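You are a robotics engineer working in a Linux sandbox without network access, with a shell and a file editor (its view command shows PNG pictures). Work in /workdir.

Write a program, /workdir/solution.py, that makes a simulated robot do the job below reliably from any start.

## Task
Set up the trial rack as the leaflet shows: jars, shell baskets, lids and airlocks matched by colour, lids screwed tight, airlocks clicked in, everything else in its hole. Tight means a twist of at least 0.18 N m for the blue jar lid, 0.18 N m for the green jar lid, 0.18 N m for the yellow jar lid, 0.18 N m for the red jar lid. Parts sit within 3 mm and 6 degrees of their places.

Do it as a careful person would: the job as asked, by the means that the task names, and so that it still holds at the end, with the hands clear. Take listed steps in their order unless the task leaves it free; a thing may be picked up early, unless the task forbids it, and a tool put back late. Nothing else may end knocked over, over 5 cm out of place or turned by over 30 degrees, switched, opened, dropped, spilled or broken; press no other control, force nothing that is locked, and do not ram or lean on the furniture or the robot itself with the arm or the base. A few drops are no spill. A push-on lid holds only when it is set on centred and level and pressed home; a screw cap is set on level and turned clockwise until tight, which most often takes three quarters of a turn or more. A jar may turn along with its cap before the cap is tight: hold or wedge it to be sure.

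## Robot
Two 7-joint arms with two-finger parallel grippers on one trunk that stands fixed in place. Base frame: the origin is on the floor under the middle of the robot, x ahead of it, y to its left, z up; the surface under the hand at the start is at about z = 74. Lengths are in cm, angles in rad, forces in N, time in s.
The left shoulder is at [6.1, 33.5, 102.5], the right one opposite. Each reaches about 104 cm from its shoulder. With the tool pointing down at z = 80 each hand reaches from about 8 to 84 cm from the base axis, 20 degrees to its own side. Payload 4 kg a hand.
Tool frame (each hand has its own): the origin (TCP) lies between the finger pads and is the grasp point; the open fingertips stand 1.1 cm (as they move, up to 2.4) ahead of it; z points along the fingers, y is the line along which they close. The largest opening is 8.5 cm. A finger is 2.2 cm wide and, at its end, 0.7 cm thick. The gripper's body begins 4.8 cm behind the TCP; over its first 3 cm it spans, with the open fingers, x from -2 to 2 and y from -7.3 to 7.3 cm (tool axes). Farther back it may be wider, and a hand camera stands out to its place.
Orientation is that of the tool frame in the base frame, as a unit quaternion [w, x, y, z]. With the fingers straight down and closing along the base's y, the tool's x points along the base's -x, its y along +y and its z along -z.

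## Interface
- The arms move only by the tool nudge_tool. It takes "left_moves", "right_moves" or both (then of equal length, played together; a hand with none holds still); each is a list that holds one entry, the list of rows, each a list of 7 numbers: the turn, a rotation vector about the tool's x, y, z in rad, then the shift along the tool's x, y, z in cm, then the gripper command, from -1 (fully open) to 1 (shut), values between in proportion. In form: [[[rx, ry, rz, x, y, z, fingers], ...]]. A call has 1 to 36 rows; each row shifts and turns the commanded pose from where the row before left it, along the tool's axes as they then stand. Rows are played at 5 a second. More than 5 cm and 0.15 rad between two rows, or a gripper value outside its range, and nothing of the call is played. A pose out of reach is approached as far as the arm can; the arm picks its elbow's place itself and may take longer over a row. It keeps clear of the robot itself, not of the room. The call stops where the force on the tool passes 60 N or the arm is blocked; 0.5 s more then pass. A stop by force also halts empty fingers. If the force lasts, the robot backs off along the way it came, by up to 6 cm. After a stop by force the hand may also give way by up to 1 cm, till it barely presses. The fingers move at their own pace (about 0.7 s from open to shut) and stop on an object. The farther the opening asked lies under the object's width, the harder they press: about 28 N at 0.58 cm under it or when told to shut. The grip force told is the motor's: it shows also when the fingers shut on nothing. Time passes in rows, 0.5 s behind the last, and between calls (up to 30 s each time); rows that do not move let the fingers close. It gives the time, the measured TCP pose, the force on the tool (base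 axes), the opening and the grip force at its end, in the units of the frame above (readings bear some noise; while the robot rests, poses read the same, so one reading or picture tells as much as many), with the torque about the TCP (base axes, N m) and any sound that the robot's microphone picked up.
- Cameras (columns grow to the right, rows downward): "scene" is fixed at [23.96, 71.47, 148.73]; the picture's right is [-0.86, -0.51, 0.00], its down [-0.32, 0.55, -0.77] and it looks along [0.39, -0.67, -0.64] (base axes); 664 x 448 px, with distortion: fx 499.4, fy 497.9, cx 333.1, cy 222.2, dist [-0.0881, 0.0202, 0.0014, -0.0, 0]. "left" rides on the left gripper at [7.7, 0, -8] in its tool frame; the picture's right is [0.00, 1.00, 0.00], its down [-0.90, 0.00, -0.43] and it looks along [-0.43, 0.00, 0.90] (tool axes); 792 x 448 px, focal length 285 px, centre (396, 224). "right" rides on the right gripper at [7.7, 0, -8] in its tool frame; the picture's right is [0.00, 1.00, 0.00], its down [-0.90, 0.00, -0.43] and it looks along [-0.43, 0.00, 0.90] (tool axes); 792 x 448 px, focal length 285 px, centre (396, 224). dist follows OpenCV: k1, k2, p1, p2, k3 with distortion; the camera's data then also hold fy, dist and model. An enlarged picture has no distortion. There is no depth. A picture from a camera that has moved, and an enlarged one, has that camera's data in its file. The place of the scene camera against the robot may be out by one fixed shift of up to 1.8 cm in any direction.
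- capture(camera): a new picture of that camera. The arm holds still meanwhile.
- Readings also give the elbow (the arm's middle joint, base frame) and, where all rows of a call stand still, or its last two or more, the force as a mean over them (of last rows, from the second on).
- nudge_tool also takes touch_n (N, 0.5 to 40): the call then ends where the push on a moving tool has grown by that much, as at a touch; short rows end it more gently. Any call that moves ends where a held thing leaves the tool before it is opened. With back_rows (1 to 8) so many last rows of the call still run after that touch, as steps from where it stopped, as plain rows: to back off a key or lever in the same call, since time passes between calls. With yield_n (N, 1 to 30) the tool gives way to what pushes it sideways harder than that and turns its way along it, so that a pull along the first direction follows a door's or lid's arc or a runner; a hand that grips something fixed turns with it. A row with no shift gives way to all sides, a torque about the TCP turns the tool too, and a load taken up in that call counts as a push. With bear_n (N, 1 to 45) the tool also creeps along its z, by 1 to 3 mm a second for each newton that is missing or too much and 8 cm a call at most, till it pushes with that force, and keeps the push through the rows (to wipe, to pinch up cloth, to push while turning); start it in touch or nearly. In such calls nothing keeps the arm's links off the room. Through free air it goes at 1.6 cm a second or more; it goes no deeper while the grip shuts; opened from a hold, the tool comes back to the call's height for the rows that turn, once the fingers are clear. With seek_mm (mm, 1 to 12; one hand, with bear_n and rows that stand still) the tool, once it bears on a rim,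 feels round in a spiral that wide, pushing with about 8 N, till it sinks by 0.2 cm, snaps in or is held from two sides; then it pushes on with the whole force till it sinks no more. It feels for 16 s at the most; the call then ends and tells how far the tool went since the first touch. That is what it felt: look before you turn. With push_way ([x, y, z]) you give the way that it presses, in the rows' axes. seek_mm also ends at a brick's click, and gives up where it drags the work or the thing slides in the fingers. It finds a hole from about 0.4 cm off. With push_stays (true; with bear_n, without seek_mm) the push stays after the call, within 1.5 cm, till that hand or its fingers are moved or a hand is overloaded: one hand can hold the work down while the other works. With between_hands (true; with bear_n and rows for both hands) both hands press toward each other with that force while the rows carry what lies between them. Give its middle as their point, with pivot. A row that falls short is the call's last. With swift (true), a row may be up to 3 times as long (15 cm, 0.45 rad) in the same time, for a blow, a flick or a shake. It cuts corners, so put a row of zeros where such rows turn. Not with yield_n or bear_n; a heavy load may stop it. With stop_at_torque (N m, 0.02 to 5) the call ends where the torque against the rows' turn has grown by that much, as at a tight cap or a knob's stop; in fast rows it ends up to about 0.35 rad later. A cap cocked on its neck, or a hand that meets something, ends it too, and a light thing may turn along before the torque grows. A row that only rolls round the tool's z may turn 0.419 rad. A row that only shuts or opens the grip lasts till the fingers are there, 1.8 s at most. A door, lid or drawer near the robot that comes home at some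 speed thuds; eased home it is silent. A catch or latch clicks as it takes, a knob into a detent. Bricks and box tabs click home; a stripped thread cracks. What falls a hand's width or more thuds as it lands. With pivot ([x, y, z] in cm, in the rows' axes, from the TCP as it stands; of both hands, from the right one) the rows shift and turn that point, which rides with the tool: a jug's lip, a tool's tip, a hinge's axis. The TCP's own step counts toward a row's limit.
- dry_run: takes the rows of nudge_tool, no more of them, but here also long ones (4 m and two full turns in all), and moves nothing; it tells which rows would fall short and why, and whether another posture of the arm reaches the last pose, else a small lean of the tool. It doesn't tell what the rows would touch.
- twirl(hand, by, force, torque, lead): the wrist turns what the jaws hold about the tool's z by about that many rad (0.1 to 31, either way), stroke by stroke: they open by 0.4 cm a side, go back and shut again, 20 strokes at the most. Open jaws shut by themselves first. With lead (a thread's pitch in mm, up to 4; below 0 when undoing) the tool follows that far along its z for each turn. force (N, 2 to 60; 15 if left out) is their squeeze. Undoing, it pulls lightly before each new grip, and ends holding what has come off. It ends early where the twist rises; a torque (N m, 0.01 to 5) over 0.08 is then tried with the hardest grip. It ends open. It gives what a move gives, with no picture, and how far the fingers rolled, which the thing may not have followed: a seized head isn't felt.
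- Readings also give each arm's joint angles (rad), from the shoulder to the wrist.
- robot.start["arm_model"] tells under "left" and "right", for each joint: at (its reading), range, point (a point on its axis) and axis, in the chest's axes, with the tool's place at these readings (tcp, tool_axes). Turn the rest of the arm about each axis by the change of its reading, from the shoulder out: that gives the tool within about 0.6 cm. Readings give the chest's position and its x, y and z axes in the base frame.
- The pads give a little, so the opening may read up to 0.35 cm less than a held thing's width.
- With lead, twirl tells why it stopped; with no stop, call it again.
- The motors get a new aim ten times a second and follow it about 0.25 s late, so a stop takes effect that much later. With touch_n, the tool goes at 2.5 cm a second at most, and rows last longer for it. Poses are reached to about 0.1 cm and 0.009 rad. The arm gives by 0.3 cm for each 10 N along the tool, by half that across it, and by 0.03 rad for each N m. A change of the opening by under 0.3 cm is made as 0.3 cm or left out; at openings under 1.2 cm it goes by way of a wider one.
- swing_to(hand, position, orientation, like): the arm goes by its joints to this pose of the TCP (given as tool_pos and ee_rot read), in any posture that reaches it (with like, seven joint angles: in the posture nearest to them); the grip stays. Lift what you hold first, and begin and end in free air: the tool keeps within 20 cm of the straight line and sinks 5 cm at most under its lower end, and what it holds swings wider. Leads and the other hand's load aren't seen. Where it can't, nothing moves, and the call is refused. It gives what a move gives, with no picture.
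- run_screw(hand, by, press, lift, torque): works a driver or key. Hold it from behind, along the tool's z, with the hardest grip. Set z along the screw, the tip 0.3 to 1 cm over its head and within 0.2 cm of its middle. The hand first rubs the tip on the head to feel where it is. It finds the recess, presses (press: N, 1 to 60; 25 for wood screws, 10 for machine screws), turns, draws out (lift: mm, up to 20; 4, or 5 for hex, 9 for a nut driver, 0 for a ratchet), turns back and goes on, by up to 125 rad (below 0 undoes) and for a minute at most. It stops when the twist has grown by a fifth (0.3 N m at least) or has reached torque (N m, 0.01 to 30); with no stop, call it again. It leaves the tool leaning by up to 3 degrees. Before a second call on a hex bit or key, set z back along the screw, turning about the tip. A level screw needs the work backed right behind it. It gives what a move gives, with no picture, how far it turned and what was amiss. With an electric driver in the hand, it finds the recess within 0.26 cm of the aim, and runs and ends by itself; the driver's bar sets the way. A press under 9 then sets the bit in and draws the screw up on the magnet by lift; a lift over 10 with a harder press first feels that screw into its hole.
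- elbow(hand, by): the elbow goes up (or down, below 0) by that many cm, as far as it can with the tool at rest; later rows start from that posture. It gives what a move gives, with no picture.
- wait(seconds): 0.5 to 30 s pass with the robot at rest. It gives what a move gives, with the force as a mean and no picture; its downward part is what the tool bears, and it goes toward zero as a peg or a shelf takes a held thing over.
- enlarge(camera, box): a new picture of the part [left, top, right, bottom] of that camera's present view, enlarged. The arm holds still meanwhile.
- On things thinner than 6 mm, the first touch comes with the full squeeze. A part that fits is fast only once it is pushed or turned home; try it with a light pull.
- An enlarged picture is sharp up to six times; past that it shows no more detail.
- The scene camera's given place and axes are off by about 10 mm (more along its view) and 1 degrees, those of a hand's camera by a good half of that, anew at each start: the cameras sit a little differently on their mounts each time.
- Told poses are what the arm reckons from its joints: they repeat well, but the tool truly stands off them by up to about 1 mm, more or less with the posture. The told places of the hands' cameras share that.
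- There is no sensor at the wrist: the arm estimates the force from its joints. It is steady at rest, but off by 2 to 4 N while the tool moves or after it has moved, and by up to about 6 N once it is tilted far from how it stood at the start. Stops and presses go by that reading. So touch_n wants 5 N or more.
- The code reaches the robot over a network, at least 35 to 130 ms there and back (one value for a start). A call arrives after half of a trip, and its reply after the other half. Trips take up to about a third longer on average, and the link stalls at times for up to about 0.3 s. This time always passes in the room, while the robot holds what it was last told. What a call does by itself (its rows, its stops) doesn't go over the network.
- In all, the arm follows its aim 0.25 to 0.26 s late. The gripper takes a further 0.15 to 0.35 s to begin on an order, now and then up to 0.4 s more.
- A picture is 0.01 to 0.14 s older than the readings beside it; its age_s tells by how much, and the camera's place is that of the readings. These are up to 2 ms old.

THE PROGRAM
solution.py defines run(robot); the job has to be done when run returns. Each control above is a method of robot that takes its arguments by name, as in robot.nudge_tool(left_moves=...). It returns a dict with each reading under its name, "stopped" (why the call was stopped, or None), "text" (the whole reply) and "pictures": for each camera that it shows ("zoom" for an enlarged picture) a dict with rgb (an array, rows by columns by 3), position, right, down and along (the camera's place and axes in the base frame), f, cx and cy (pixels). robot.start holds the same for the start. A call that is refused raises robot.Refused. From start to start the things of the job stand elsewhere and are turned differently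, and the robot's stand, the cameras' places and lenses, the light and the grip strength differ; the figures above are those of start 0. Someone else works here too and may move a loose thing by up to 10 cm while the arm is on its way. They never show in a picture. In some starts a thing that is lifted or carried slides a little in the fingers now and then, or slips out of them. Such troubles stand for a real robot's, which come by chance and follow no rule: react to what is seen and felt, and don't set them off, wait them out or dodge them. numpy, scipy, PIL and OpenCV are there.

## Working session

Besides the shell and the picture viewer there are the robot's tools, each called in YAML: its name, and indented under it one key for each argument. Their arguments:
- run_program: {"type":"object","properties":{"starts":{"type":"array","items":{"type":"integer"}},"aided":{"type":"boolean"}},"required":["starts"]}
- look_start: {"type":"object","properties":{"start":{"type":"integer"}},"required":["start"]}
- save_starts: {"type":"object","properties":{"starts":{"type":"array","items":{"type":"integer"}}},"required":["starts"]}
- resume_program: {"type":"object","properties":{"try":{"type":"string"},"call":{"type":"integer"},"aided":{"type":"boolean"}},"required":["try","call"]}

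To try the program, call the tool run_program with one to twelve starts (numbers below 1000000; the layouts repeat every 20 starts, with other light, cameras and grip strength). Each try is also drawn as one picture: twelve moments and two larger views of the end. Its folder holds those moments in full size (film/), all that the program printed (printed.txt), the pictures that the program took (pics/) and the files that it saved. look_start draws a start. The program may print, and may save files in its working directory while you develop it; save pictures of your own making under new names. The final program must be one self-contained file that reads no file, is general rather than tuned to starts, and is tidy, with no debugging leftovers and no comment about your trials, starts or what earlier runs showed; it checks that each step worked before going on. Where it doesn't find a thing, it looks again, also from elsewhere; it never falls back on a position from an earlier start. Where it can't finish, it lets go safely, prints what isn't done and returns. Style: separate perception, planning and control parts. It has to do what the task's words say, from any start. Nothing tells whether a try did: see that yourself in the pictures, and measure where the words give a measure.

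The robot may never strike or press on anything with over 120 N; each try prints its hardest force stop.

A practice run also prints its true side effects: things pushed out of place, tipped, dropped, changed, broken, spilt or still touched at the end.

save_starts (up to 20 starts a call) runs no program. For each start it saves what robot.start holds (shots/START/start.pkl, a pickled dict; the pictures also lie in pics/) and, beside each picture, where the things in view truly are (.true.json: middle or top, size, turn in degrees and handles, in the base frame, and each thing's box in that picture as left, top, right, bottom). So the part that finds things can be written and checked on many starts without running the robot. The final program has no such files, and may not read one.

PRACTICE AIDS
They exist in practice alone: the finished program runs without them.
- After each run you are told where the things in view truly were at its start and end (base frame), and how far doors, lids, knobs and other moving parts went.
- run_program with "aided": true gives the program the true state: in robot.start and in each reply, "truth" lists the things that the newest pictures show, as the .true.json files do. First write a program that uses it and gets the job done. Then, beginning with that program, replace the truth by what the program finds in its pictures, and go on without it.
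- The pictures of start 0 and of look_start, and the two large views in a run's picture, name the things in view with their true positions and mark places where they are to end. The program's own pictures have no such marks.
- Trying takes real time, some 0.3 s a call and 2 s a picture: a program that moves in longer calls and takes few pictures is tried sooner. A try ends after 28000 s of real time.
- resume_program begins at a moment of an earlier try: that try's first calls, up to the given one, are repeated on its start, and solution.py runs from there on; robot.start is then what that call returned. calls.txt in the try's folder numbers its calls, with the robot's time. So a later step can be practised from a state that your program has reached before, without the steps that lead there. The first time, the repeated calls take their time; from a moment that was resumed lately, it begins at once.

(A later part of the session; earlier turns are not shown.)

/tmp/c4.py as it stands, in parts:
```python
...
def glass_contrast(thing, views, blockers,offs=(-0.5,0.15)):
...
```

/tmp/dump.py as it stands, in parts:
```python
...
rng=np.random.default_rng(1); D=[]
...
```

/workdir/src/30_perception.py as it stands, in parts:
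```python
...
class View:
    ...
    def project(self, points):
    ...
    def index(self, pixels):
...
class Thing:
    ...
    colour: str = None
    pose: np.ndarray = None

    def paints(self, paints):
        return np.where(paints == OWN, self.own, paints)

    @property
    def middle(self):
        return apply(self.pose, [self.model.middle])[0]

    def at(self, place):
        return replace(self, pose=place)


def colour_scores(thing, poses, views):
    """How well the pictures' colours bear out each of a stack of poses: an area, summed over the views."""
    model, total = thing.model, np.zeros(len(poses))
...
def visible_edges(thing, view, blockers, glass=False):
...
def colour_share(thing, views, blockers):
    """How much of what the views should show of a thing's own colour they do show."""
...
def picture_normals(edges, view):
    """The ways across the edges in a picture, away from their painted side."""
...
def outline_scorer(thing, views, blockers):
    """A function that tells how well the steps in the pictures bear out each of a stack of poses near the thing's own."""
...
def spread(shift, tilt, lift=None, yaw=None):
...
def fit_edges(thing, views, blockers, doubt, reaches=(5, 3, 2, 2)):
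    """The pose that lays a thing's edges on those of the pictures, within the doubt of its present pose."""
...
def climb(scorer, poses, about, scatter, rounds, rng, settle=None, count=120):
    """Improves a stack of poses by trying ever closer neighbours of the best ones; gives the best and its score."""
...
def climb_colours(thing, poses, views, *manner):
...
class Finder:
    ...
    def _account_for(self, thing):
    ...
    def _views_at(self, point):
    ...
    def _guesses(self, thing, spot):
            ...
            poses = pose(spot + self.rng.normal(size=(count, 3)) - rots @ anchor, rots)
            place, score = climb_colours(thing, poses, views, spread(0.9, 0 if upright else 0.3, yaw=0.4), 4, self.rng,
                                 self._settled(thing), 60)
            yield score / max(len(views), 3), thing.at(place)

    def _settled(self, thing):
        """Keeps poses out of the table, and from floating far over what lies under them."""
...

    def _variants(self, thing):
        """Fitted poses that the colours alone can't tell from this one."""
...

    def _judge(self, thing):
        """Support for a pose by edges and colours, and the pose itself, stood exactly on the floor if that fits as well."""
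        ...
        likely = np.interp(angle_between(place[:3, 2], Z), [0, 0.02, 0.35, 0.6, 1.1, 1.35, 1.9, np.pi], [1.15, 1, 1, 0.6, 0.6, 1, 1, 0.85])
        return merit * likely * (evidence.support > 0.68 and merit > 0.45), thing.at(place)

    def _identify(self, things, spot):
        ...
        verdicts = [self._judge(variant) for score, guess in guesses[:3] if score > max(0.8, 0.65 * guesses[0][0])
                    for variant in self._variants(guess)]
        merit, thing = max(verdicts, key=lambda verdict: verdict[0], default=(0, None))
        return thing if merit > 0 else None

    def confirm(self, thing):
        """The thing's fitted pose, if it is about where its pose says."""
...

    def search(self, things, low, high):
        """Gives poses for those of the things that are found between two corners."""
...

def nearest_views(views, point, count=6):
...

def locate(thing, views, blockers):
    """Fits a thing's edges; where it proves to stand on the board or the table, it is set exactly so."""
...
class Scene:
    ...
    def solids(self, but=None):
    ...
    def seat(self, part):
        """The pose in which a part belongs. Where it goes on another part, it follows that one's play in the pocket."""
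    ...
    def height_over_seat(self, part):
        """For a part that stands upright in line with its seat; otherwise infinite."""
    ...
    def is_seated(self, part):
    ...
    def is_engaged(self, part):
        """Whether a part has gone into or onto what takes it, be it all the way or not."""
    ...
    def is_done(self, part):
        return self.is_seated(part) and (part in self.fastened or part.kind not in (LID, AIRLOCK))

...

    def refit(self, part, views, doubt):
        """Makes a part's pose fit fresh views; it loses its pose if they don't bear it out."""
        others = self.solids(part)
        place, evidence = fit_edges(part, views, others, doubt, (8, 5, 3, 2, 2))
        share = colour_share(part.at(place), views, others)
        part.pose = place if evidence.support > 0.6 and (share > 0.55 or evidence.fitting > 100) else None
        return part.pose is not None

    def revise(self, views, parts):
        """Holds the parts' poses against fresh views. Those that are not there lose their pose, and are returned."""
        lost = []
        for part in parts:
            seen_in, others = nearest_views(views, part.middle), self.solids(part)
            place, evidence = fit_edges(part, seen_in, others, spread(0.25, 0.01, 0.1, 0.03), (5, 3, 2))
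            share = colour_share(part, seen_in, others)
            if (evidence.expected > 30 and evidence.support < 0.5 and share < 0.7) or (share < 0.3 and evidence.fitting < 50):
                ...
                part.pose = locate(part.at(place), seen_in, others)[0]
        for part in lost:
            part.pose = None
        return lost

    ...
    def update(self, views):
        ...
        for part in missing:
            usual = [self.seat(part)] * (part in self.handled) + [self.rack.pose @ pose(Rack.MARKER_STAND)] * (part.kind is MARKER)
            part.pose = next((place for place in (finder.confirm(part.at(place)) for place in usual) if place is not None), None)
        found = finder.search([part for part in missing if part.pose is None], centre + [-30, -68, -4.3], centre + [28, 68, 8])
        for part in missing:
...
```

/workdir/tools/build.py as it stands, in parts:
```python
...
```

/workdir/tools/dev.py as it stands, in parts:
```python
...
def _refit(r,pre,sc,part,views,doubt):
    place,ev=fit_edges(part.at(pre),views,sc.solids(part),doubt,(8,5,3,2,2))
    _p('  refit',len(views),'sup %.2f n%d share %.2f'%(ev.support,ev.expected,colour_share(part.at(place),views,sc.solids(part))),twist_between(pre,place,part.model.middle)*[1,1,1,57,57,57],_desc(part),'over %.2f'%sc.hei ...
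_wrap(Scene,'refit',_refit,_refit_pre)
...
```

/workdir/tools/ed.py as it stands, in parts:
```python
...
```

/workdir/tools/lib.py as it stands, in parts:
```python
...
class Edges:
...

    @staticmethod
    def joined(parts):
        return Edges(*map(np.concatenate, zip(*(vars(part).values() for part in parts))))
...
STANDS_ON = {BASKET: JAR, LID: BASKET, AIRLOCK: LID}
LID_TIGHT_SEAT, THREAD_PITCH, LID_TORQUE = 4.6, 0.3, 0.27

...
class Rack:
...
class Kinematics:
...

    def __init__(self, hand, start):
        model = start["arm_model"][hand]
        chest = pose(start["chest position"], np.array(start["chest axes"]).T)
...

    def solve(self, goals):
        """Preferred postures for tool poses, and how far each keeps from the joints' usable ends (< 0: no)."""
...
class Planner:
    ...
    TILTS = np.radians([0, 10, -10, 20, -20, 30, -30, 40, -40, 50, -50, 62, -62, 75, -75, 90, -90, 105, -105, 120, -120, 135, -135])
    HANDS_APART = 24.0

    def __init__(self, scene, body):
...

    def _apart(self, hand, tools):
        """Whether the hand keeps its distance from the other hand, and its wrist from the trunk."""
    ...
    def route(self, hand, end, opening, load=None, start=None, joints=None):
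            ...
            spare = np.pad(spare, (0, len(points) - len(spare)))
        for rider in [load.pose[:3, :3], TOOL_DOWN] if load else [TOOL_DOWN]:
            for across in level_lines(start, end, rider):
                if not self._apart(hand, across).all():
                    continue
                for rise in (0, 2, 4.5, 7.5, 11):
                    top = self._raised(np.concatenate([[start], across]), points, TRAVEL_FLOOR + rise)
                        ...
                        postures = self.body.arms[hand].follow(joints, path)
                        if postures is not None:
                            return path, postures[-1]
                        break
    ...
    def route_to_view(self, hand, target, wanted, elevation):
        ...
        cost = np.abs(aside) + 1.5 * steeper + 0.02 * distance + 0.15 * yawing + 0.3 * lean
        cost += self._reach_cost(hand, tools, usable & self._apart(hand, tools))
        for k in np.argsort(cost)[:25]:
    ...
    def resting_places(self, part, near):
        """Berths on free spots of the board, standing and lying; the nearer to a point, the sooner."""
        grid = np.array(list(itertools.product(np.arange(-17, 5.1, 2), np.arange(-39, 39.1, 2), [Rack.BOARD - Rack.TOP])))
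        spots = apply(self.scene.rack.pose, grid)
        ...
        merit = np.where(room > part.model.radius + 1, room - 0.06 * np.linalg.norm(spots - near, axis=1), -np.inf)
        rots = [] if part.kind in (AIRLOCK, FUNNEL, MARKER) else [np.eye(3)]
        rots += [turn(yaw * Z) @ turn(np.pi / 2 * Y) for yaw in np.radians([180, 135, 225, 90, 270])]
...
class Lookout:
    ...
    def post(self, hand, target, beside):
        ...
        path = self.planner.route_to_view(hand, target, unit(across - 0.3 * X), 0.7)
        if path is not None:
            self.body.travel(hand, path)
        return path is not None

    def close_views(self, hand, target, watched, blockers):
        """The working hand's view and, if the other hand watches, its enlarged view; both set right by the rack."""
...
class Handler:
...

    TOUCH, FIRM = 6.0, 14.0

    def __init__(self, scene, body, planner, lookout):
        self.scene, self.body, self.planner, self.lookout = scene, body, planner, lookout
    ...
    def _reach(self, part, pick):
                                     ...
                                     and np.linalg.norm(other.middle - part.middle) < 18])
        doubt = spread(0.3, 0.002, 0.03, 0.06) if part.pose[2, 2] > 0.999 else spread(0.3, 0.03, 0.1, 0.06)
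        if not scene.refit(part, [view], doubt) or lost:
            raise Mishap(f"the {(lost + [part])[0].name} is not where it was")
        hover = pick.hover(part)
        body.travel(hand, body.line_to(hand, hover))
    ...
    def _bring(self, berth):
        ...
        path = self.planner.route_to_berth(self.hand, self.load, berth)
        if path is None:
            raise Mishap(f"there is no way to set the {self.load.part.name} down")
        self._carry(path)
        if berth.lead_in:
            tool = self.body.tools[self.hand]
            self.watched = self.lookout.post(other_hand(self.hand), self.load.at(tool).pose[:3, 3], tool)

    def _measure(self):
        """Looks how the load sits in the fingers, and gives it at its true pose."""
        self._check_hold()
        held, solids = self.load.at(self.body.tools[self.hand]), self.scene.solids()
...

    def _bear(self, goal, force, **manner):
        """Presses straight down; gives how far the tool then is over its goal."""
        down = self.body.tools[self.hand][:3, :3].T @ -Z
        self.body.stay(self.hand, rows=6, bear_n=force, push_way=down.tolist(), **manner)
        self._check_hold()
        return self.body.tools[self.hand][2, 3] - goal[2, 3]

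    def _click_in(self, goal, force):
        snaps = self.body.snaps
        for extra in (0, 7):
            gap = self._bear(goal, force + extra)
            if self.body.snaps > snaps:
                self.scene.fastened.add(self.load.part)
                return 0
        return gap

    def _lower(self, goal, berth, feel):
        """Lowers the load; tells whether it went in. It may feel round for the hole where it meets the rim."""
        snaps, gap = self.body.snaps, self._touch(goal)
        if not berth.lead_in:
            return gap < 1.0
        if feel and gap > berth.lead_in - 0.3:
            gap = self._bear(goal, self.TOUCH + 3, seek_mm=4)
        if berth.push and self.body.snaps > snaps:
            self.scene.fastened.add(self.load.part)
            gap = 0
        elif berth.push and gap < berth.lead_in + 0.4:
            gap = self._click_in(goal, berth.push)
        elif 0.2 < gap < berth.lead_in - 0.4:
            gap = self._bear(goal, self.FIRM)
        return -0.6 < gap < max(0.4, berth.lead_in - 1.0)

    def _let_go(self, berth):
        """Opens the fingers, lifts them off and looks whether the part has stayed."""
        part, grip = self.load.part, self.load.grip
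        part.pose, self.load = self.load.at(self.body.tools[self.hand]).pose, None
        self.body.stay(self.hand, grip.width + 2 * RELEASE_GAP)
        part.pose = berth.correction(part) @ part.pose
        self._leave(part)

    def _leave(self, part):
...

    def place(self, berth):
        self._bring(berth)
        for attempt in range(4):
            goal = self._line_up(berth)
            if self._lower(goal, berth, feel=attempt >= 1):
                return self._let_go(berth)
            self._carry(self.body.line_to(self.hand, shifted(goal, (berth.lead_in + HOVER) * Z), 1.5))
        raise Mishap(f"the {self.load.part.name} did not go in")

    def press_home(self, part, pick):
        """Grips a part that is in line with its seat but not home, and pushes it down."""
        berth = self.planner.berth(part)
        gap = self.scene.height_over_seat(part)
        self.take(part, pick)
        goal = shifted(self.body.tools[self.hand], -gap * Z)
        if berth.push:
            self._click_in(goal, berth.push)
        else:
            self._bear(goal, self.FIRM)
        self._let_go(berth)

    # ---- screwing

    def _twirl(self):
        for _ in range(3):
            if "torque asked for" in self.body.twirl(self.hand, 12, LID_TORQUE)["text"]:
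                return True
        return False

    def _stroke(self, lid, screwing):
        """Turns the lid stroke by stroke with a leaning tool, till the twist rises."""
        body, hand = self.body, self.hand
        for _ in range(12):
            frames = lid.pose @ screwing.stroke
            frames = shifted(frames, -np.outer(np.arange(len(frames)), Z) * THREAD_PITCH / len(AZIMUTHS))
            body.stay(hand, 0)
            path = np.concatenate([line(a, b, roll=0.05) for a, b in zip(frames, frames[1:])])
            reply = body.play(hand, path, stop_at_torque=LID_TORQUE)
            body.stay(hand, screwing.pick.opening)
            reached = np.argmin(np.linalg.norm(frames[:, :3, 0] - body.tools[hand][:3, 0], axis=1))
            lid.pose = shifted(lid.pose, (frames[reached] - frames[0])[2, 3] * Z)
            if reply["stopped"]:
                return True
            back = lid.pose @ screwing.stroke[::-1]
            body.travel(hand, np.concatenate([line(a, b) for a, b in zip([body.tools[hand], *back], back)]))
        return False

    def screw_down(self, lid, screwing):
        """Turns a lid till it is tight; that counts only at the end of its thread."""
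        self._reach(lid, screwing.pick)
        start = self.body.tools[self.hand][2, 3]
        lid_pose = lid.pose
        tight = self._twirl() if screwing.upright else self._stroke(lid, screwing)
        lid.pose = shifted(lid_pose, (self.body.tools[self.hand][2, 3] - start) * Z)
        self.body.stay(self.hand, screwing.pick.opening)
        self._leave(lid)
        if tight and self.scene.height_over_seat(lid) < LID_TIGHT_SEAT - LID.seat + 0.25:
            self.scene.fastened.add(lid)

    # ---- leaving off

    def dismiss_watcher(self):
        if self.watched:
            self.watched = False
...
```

```bash
cd /workdir; cat > /tmp/e1.py <<'E'
import sys; sys.path.insert(0,'tools')
from ed import *
# ---------------- perception
sub('30','''    pose: np.ndarray = None

    def paints(self, paints):''','''    pose: np.ndarray = None
    last_pose: np.ndarray = None

    def lose(self):
        self.last_pose, self.pose = self.pose, None

    def paints(self, paints):''')
sub('30','''        return replace(self, pose=place)
''','''        return replace(self, pose=place)

    def reversed(self):
        return self.at(self.pose @ pose(2 * self.kind.reversed_about * Z, turn(np.pi * X)))
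''')
sub('30','''            place, score = climb_colours(thing, poses, views, spread(0.9, 0 if upright else 0.3, yaw=0.4), 4, self.rng,
                                 self._settled(thing), 60)
            yield score / max(len(views), 3), thing.at(place)
''','''            scatter = spread(0.9, 0 if upright else 0.3, yaw=0.4)
            place, score = climb_colours(thing, poses, views, scatter, 4, self.rng, self._settled(thing), 60)
            yield score / max(len(views), 3), thing.at(place)
''')
between('30','    def _variants(self, thing):','    def _judge(self, thing):','''    def _variants(self, thing, scatter, settle=None):
        """Fitted poses near the thing's own, which the colours alone can't tell apart."""
        thing = thing.at(climb_colours(thing, thing.pose[None], self._views_at(thing.middle), scatter, 4, self.rng, settle, 80)[0])
        variants = [each for each in (thing, thing.reversed()) if each.pose[2, 2] > -0.45] if thing.kind.reversed_about else [thing]
        return [each.at(fit_edges(each, nearest_views(self.views, thing.middle), self.known, spread(0.5, 0.15))[0]) for each in variants]

''')
sub('30','''        return merit * likely * (evidence.support > 0.68 and merit > 0.45), thing.at(place)
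''','''        return merit * likely * (evidence.support > 0.68 and merit > 0.45), right_way_round(thing.at(place), views, self.known, 1.0)
''')
sub('30','''                    for variant in self._variants(guess)]
''','''                    for variant in self._variants(guess, spread(0.3, 0.1), self._settled(guess))]
''')
between('30','    def confirm(self, thing):','    def search(self','''    def confirm(self, thing, places):
        """The thing's fitted pose, if it is at or near one of these places."""
        guesses = [thing.at(place) for place in places]
        guesses += [variant for guess in guesses for variant in self._variants(guess, spread(0.8, 0.12))]
        merit, thing = max(map(self._judge, guesses), key=lambda verdict: verdict[0], default=(0, None))
        if merit > 0:
            self._account_for(thing)
            return thing.pose
        return None

''')
sub('30','''def locate(thing, views, blockers):''','''def glass_contrast(thing, views, blockers):
    """How much bluer the pictures are just inside the edges of a thing's glass than just outside of them."""
    steps = [np.zeros(5)]
    for view in views:
        edges = visible_edges(thing, view, blockers, glass=True)
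        edges = edges.only(edges.paints == GLASS)
        across = picture_normals(edges, view) * view.focal / np.linalg.norm(thing.middle - view.eye)
        inner, outer = (view.rgb[view.index(view.project(edges.points) + offset * across)] + 4.0 for offset in (-0.3, 0.1))
        steps.append(np.log(inner[:, 2] / inner[:, 0] * outer[:, 0] / outer[:, 2]).clip(0, 0.3))
    return np.concatenate(steps).mean()


def right_way_round(thing, views, blockers, margin):
    """Only its glass tells which end of a fallen jar is which; it is reversed if that fits better by the margin."""
    fallen = thing.kind is JAR and thing.pose[2, 2] < 0.8
    if fallen and glass_contrast(thing.reversed(), views, blockers) > margin * glass_contrast(thing, views, blockers):
        return thing.reversed()
    return thing


def locate(thing, views, blockers):''')
between('30','    def refit(self, part, views, doubt):','    def revise(self','''    def refit(self, part, views, doubt):
        """Makes a part's pose fit fresh views; it loses its pose if they don't bear it out."""
        others = self.solids(part)
        tries = moved(part.pose, self.rng.normal(size=(1500, 6)) * 1.5 * doubt, part.model.middle)
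        outlined, _ = climb(outline_scorer(part, views, others), tries, part.model.middle, 0.7 * doubt, 3, self.rng, None, 300)
        for guess, reaches in ((part.pose, (8, 5, 3, 2, 2)), (outlined, (3, 2, 2))):
            place, evidence = fit_edges(part.at(guess), views, others, doubt, reaches)
            share = colour_share(part.at(place), views, others)
            if evidence.support > (0.52 if share > 0.8 else 0.6) and (share > 0.55 or evidence.fitting > 100):
                part.pose = right_way_round(part.at(place), views, others, 1.25).pose
                return True
        part.lose()
        return False

''')
sub('30','''        for part in lost:
            part.pose = None
''','''        for part in lost:
            part.lose()
''')
sub('30','''            usual = [self.seat(part)] * (part in self.handled) + [self.rack.pose @ pose(Rack.MARKER_STAND)] * (part.kind is MARKER)
            part.pose = next((place for place in (finder.confirm(part.at(place)) for place in usual) if place is not None), None)
''','''            usual = [self.seat(part)] * (part in self.handled) + [self.rack.pose @ pose(Rack.MARKER_STAND)] * (part.kind is MARKER)
            part.pose = finder.confirm(part, usual + [part.last_pose] * (part.last_pose is not None))
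''')
# ---------------- kinematics
sub('40','''    def solve(self, goals):''','''    def skeleton(self, joints):
        """Points along the forearm, and along the hand from the TCP back."""
        tools, points, _ = self.forward(joints)
        return np.hstack([np.linspace(points[:, 3], points[:, 5], 5, axis=1), apply(tools, np.outer(np.arange(5), -7.5 * Z))])

    def solve(self, goals):''')
sub('40','''
    def __init__(self, hand, start):''','''    GIRTH = np.repeat([8.5, 12.0], 5)                        # room that the points of the skeleton need

    def __init__(self, hand, start):''')
# ---------------- planning
sub('50','''    HANDS_APART = 24.0
''','')
between('50','    def _apart(self, hand, tools):','    @staticmethod\n    def _raised','''    def _leeway(self, hand, postures):
        """For each posture, the room that the arm has to spare towards the other arm, and its wrist towards the trunk."""
        arms, other = self.body.arms, other_hand(hand)
        own, others = arms[hand].skeleton(postures), arms[other].skeleton(self.body.joints[other][None])[0]
        between = np.linalg.norm(own[:, :, None] - others, axis=-1) - Kinematics.GIRTH[:, None] - Kinematics.GIRTH
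        return np.minimum(between.min((1, 2)), np.linalg.norm(own[:, -1, :2], axis=1) - 24)

    def _reach_cost(self, hand, tools, wanted):
        cost = np.full(len(tools), np.inf)
        if wanted.any():
            postures, margin = self.body.arms[hand].solve(tools[wanted])
            margin = np.minimum(margin, 0.1 * self._leeway(hand, postures))
            cost[wanted] = np.where(margin < 0, np.inf, np.interp(margin, [0, 0.15, 0.4], [1.0, 0.3, 0]))
        return cost

''')
sub('50','''                if not self._apart(hand, across).all():
                    continue
''','')
sub('50','''        for rider in [load.pose[:3, :3], TOOL_DOWN] if load else [TOOL_DOWN]:
''','''        least_leeway = min(0, self._leeway(hand, joints[None])[0] - 1.5)
        for rider in [load.pose[:3, :3], TOOL_DOWN] if load else [TOOL_DOWN]:
''')
sub('50','''                        if postures is not None:
                            return path, postures[-1]''','''                        if postures is not None and self._leeway(hand, postures).min() > least_leeway:
                            return path, postures[-1]''')
sub('50','''usable & self._apart(hand, tools))''','''usable)''')
E
python3 /tmp/e1.py; python3 tools/build.py; cat tools/t_find.py; cat tools/data.py; ls -la /tmp/cal.pkl
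```

```text
from data import *
cal=pickle.load(open('/tmp/cal.pkl','rb'))
TN={'funnel':'small pink funnel','bottle':'small vinegar bottle','marker':'batch marker','cup':'dosing cup'}
def tname(p): return TN.get(p.name) or f"{p.colour} "+{'jar':'trial jar','basket':'shell basket','lid':'jar lid','airlock':'airlock'}[p.kind.name]
def load(st):
    V,_=survey(st); R,m=cal[st]
    for v in V: v.set_mount(m[v.hand])
    S=Scene(np.random.default_rng(int(os.environ.get('SEED',0)))); S.set_rack(R)
    return V,S
if __name__=='__main__':
  lib.DEBUG='DEBUG' in os.environ
  for st in map(int,sys.argv[1:]):
    V,S=load(st); t=time.time(); rack=S.rack; leaf=S.leaflet
    leaf.pose=find_leaflet(leaf,rack,V,S.rng); c=rack.pose[:3,3]
    S.find(V,S.parts,[c[0]-30,c[1]-68,73.6],[c[0]+28,c[1]+68,86])
    T=truth(st); msg=[]; errs=[]
    for p in S.parts:
        if p.pose is None: msg.append(f'{p.name} MISSING'); continue
        tilt=np.degrees(np.arccos(min(1,p.pose[2,2]))); tr=T.get(tname(p))
        if tr:
            e=p.middle-tr['centre']; errs.append(np.abs(e).max())
            dy=(np.degrees(rotvec_of(p.pose[:3,:3])[2])-tr['yaw']+45)%90-45 if p.kind.likeness and tilt<5 else 0
            if np.abs(e).max()>0.3 or abs(tilt-tr['tilt'])>4 or abs(dy)>3: msg.append(f"{p.name} e{e.round(1)} tilt {tilt:.0f}/{tr['tilt']} dyaw {dy:.0f}")
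        elif tilt>1: msg.append(f'({p.name} {tilt:.0f})')
    print(st,'%.1f'%(time.time()-t),'med %.2f'%np.median(errs),'; '.join(msg),flush=True)
    pickle.dump((leaf.pose,{p.name:p.pose for p in S.parts}),open(f'/tmp/found{st}.pkl','wb'))
import sys,glob,time,json,pickle,os; sys.path.insert(0,'/workdir/tools')
from lib import *
import lib
np.set_printoptions(precision=3,suppress=True,linewidth=170)
PAL=np.array([[60,60,60],[255,80,0],[0,200,0],[0,255,255],[0,0,255],[200,120,255],[0,130,255],[0,70,120],[170,170,170],[255,255,255],[0,0,0],[120,120,255],[120,0,120]],np.uint8)
def rundir(st): return glob.glob(f'/workdir/runs/{st}' if '_' in str(st) else f'/workdir/runs/00[789]_start{st}')[0]
def pic(f):
    p=json.load(open(f[:-4]+'.json')); p['rgb']=cv2.imread(f)[:,:,::-1].copy(); return p
def mkview(h,p,opening,bal,mount):
    tool=View(h,p,bal,mount,[]).tool
    return View(h,p,bal,mount,apply(tool,Gripper.fingers(opening).reshape(-1,3)).reshape(-1,8,3))
def survey(st,n=6):
    r=rundir(st); out=[]; bals={}
    for h in HANDS:
        fs=sorted(glob.glob(f'{r}/pics/*_{h}.png'))[1:n+1]; ps=[pic(f) for f in fs]
        bals[h]=wood_balance([p['rgb'] for p in ps[:2]])
        for f,p in zip(fs,ps):
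            v=mkview(h,p,1.4,bals[h],np.eye(4)); v.file=f; out.append(v)
    return out,bals
def truth(st):
    log=pickle.load(open(rundir(st)+'/log.pkl','rb')); T={}
    for n,kw,r,p in log:
        for t in r.get('truth',[]): T.setdefault(t['name'],t)
    return T
def draw(view,things,k=2,blockers=(),reach=2,im=None):
    if im is None: im=cv2.resize(view.rgb[:,:,::-1],None,fx=k,fy=k,interpolation=cv2.INTER_CUBIC)
    for t in things:
        if t.pose is None: continue
        e=visible_edges(t,view,[b for b in blockers if b.name!=t.name])
        if len(e.points)==0: continue
        n,o,_,ex=trace_edges(e,view,reach); ex=~ex; at=view.project(e.points)
        for p,oo,x in zip(at,o,ex):
            c=(0,255,0) if abs(oo)<0.6 else (0,255,255) if abs(oo)<1.3 else (255,255,0) if x else (255,0,255)
            cv2.circle(im,tuple(np.round(((p+.5)*k-.5)*16).astype(int)),16,c,-1,cv2.LINE_AA,4)
    return im
-rw-r--r-- 1 agent agent 9973 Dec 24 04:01 /tmp/cal.pkl
```

```bash
cd /workdir; cat > /tmp/e2.py <<'E'
import sys; sys.path.insert(0,'tools')
from ed import *
sub('20','4.6, 0.3, 0.27','4.6, 0.3, 0.35')
sub('30','''        return self.is_seated(part) and (part in self.fastened or part.kind not in (LID, AIRLOCK))''',
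'''        return part in self.fastened and self.is_engaged(part) if part.kind in (LID, AIRLOCK) else self.is_seated(part)''')
sub('50','np.arange(-17, 5.1, 2), np.arange(-39, 39.1, 2)','np.arange(-16, 4.1, 2), np.arange(-36, 36.1, 2)')
sub('50','(AIRLOCK, FUNNEL, MARKER) else','(AIRLOCK, FUNNEL) else')
between('60','''        if path is not None:
            self.body.travel(hand, path)''','    def close_views','''        if path is None:
            return False
        try:
            self.body.travel(hand, path)
        except Mishap:
            self.park(hand)
            return False
        return True

''')
sub('60','''    TOUCH, FIRM = 6.0, 14.0
''','''    TOUCH, FIRM = 6.0, 14.0
    TAPS = ((0.15, 0), (-0.15, 0), (0.08, 0.18), (-0.08, -0.18), (-0.08, 0.18), (0.08, -0.18), (0.3, 0), (-0.3, 0))
''')
between('60','''        doubt = spread(0.3, 0.002, 0.03, 0.06) if''','''        hover = pick.hover(part)''','''        axis = part.pose[:3, 2]
        doubt = spread(0.3, 0.002, 0.03, 0.06) if axis[2] > 0.999 else spread(0.3, 0.03, 0.1, 0.06)
        if not scene.refit(part, [view], doubt) or angle_between(axis, part.pose[:3, 2]) > 0.4 or lost:
            raise Mishap(f"the {(lost + [part])[0].name} is not where it was")
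''')
sub('60','''            part.pose = None
''','''            part.lose()
''',0)
between('60','    def _bear(self, goal, force','    def _let_go(self','''    def _bear(self, goal, force, **manner):
        """Presses straight down and eases off again; gives how far the tool then is over its goal."""
        down = (self.body.tools[self.hand][:3, :3].T @ -Z).tolist()
        self.body.stay(self.hand, rows=6, bear_n=force, push_way=down, **manner)
        self.body.stay(self.hand, rows=4, bear_n=self.TOUCH - 1, push_way=down)
        self._check_hold()
        return self.body.tools[self.hand][2, 3] - goal[2, 3]

    def _click_in(self, goal, force):
        snaps = self.body.snaps
        for extra in (0, 5):
            if self.body.snaps == snaps:
                self._bear(goal, force + extra)

    def _tap_round(self, goal, berth, gap):
        """Touches down here and there about the goal, till the load sinks in. Gives the gap that is left."""
        for offset in self.TAPS:
            if gap < berth.lead_in / 2:
                break
            aim, height = shifted(goal, berth.pose[:3, :2] @ offset), max(gap, berth.lead_in) + 0.4
            self.body.rise(self.hand, height - gap)
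            self._carry(self.body.line_to(self.hand, shifted(aim, height * Z)))
            gap = self._touch(aim)
        return gap

    def _insert(self, goal, berth, attempt):
        """Lowers the load and pushes it home; tells whether it went in. On a rim it taps or feels round, by turns."""
        snaps, gap = self.body.snaps, self._touch(goal)
        if attempt > 0 and berth.lead_in / 2 < gap < berth.lead_in + 0.6:
            gap = self._tap_round(goal, berth, gap) if attempt % 2 else self._bear(goal, self.FIRM, seek_mm=3)
        went_in = -0.7 < gap < berth.lead_in / 2
        if went_in and berth.push and self.body.snaps == snaps:
            self._click_in(goal, berth.push)
        elif went_in and gap > 0.2:
            self._bear(goal, self.FIRM)
        if berth.push and self.body.snaps > snaps:
            self.scene.fastened.add(self.load.part)
            return True
        return went_in

''')
between('60','    def place(self, berth):','    # ---- screwing','''    def place(self, berth):
        self._bring(berth)
        for attempt in range(6):
            goal = self._line_up(berth)
            if self._insert(goal, berth, attempt) if berth.lead_in else self._touch(goal) < 1.0:
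                return self._let_go(berth)
            self._carry(self.body.line_to(self.hand, shifted(goal, (berth.lead_in + HOVER) * Z), 1.5))
        raise Mishap(f"the {self.load.part.name} did not go in")

    def press_home(self, part, pick):
        """Grips a part that is in line with its seat but not home, and pushes it down."""
        berth, snaps = self.planner.berth(part), self.body.snaps
        gap = self.scene.height_over_seat(part)
        self.take(part, pick)
        goal = shifted(self.body.tools[self.hand], -gap * Z)
        if berth.push:
            self._click_in(goal, berth.push)
        else:
            self._bear(goal, self.FIRM)
        if self.body.snaps > snaps:
            self.scene.fastened.add(part)
        self._let_go(berth)

''')
between('60','    def _twirl(self):','    # ---- leaving off','''    def _twirl(self):
        """Lets the wrist turn the lid, till the twist rises twice running."""
        stops = 0
        for _ in range(5):
            stops = stops + 1 if "torque asked for" in self.body.twirl(self.hand, 12, LID_TORQUE)["text"] else 0
            if stops == 2:
                return True
        return False

    def _stroke(self, lid, screwing):
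        """Turns the lid stroke by stroke with a leaning tool, till the twist rises, and does so at once in the next stroke."""
        body, hand, stopped = self.body, self.hand, False
        for _ in range(14):
            frames = lid.pose @ screwing.stroke
            frames = shifted(frames, -np.outer(np.arange(len(frames)), Z) * THREAD_PITCH / len(AZIMUTHS))
            body.stay(hand, 0)
            path = np.concatenate([line(a, b, roll=0.05) for a, b in zip(frames, frames[1:])])
            stopped, stopped_before = body.play(hand, path, stop_at_torque=LID_TORQUE)["stopped"], stopped
            body.stay(hand, screwing.pick.opening)
            reached = np.argmin(np.linalg.norm(frames[:, :3, 0] - body.tools[hand][:3, 0], axis=1))
            lid.pose = shifted(lid.pose, (frames[reached] - frames[0])[2, 3] * Z)
            if stopped and stopped_before and reached <= 1:
                return True
            back = lid.pose @ screwing.stroke[reached::-1]
            body.travel(hand, np.concatenate([line(a, b) for a, b in zip([body.tools[hand], *back], back)]))
        return False

    def screw_down(self, lid, screwing):
        """Turns a lid till it is tight; that counts only at the end of its thread."""
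        self._reach(lid, screwing.pick)
        start = self.body.tools[self.hand][2, 3]
        lid_pose = lid.pose
        tight = self._twirl() if screwing.upright else self._stroke(lid, screwing)
        lid.pose = shifted(lid_pose, (self.body.tools[self.hand][2, 3] - start) * Z)
        self.body.stay(self.hand, screwing.pick.opening)
        self._leave(lid)
        if tight and self.scene.height_over_seat(lid) < LID_TIGHT_SEAT - LID.seat + 0.2:
            self.scene.fastened.add(lid)

''')
E
python3 /tmp/e2.py; python3 tools/build.py
sed -i 's/    leaf.pose=find_leaflet(leaf,rack,V,S.rng); c=rack.pose\[:3,3\]/    S.update(V)/; /S.find(V/d' tools/t_find.py
cd tools; (./py t_find.py 20 21 22 23 24 25 26 27 28 29 > /tmp/f1.txt 2>&1 &) ; ./py t_find.py 30 31 32 33 34 35 36 37 38 39 > /tmp/f2.txt 2>&1; sleep 15; cat /tmp/f1.txt /tmp/f2.txt
```

```text
20 30.8 med 0.06 
21 30.0 med 0.08 
22 30.5 med 0.09 
23 28.7 med 0.10 (red airlock 89)
24 28.2 med 0.14 
25 29.0 med 0.08 
26 28.9 med 0.12 
27 29.9 med 0.10 
28 27.8 med 0.10 
29 21.7 med 0.08 
30 29.9 med 0.11 
31 29.7 med 0.16 
32 34.3 med 0.10 
33 26.1 med 0.16 (red airlock 91)
34 29.4 med 0.07 (yellow airlock 4)
35 29.3 med 0.11 
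36 28.5 med 0.09 (red lid 18)
37 26.4 med 0.08 
38 27.1 med 0.07 (red airlock 90)
39 24.8 med 0.06 
```

```bash
cd /workdir; python3 - <<'E'
import sys; sys.path.insert(0,'tools')
from ed import *
sub('/workdir/tools/dev.py',"""    place,ev=fit_edges(part.at(pre),views,sc.solids(part),doubt,(8,5,3,2,2))
""","""    place,ev=fit_edges(part.at(pre if part.pose is None else part.pose),views,sc.solids(part),doubt,(8,5,3,2,2) if part.pose is None else (2,))
""")
E
python3 tools/build.py tools/dev.py; python3 -m pyflakes tools/lib.py 2>&1 | head
```

```text
python3.13: No module named pyflakes
```

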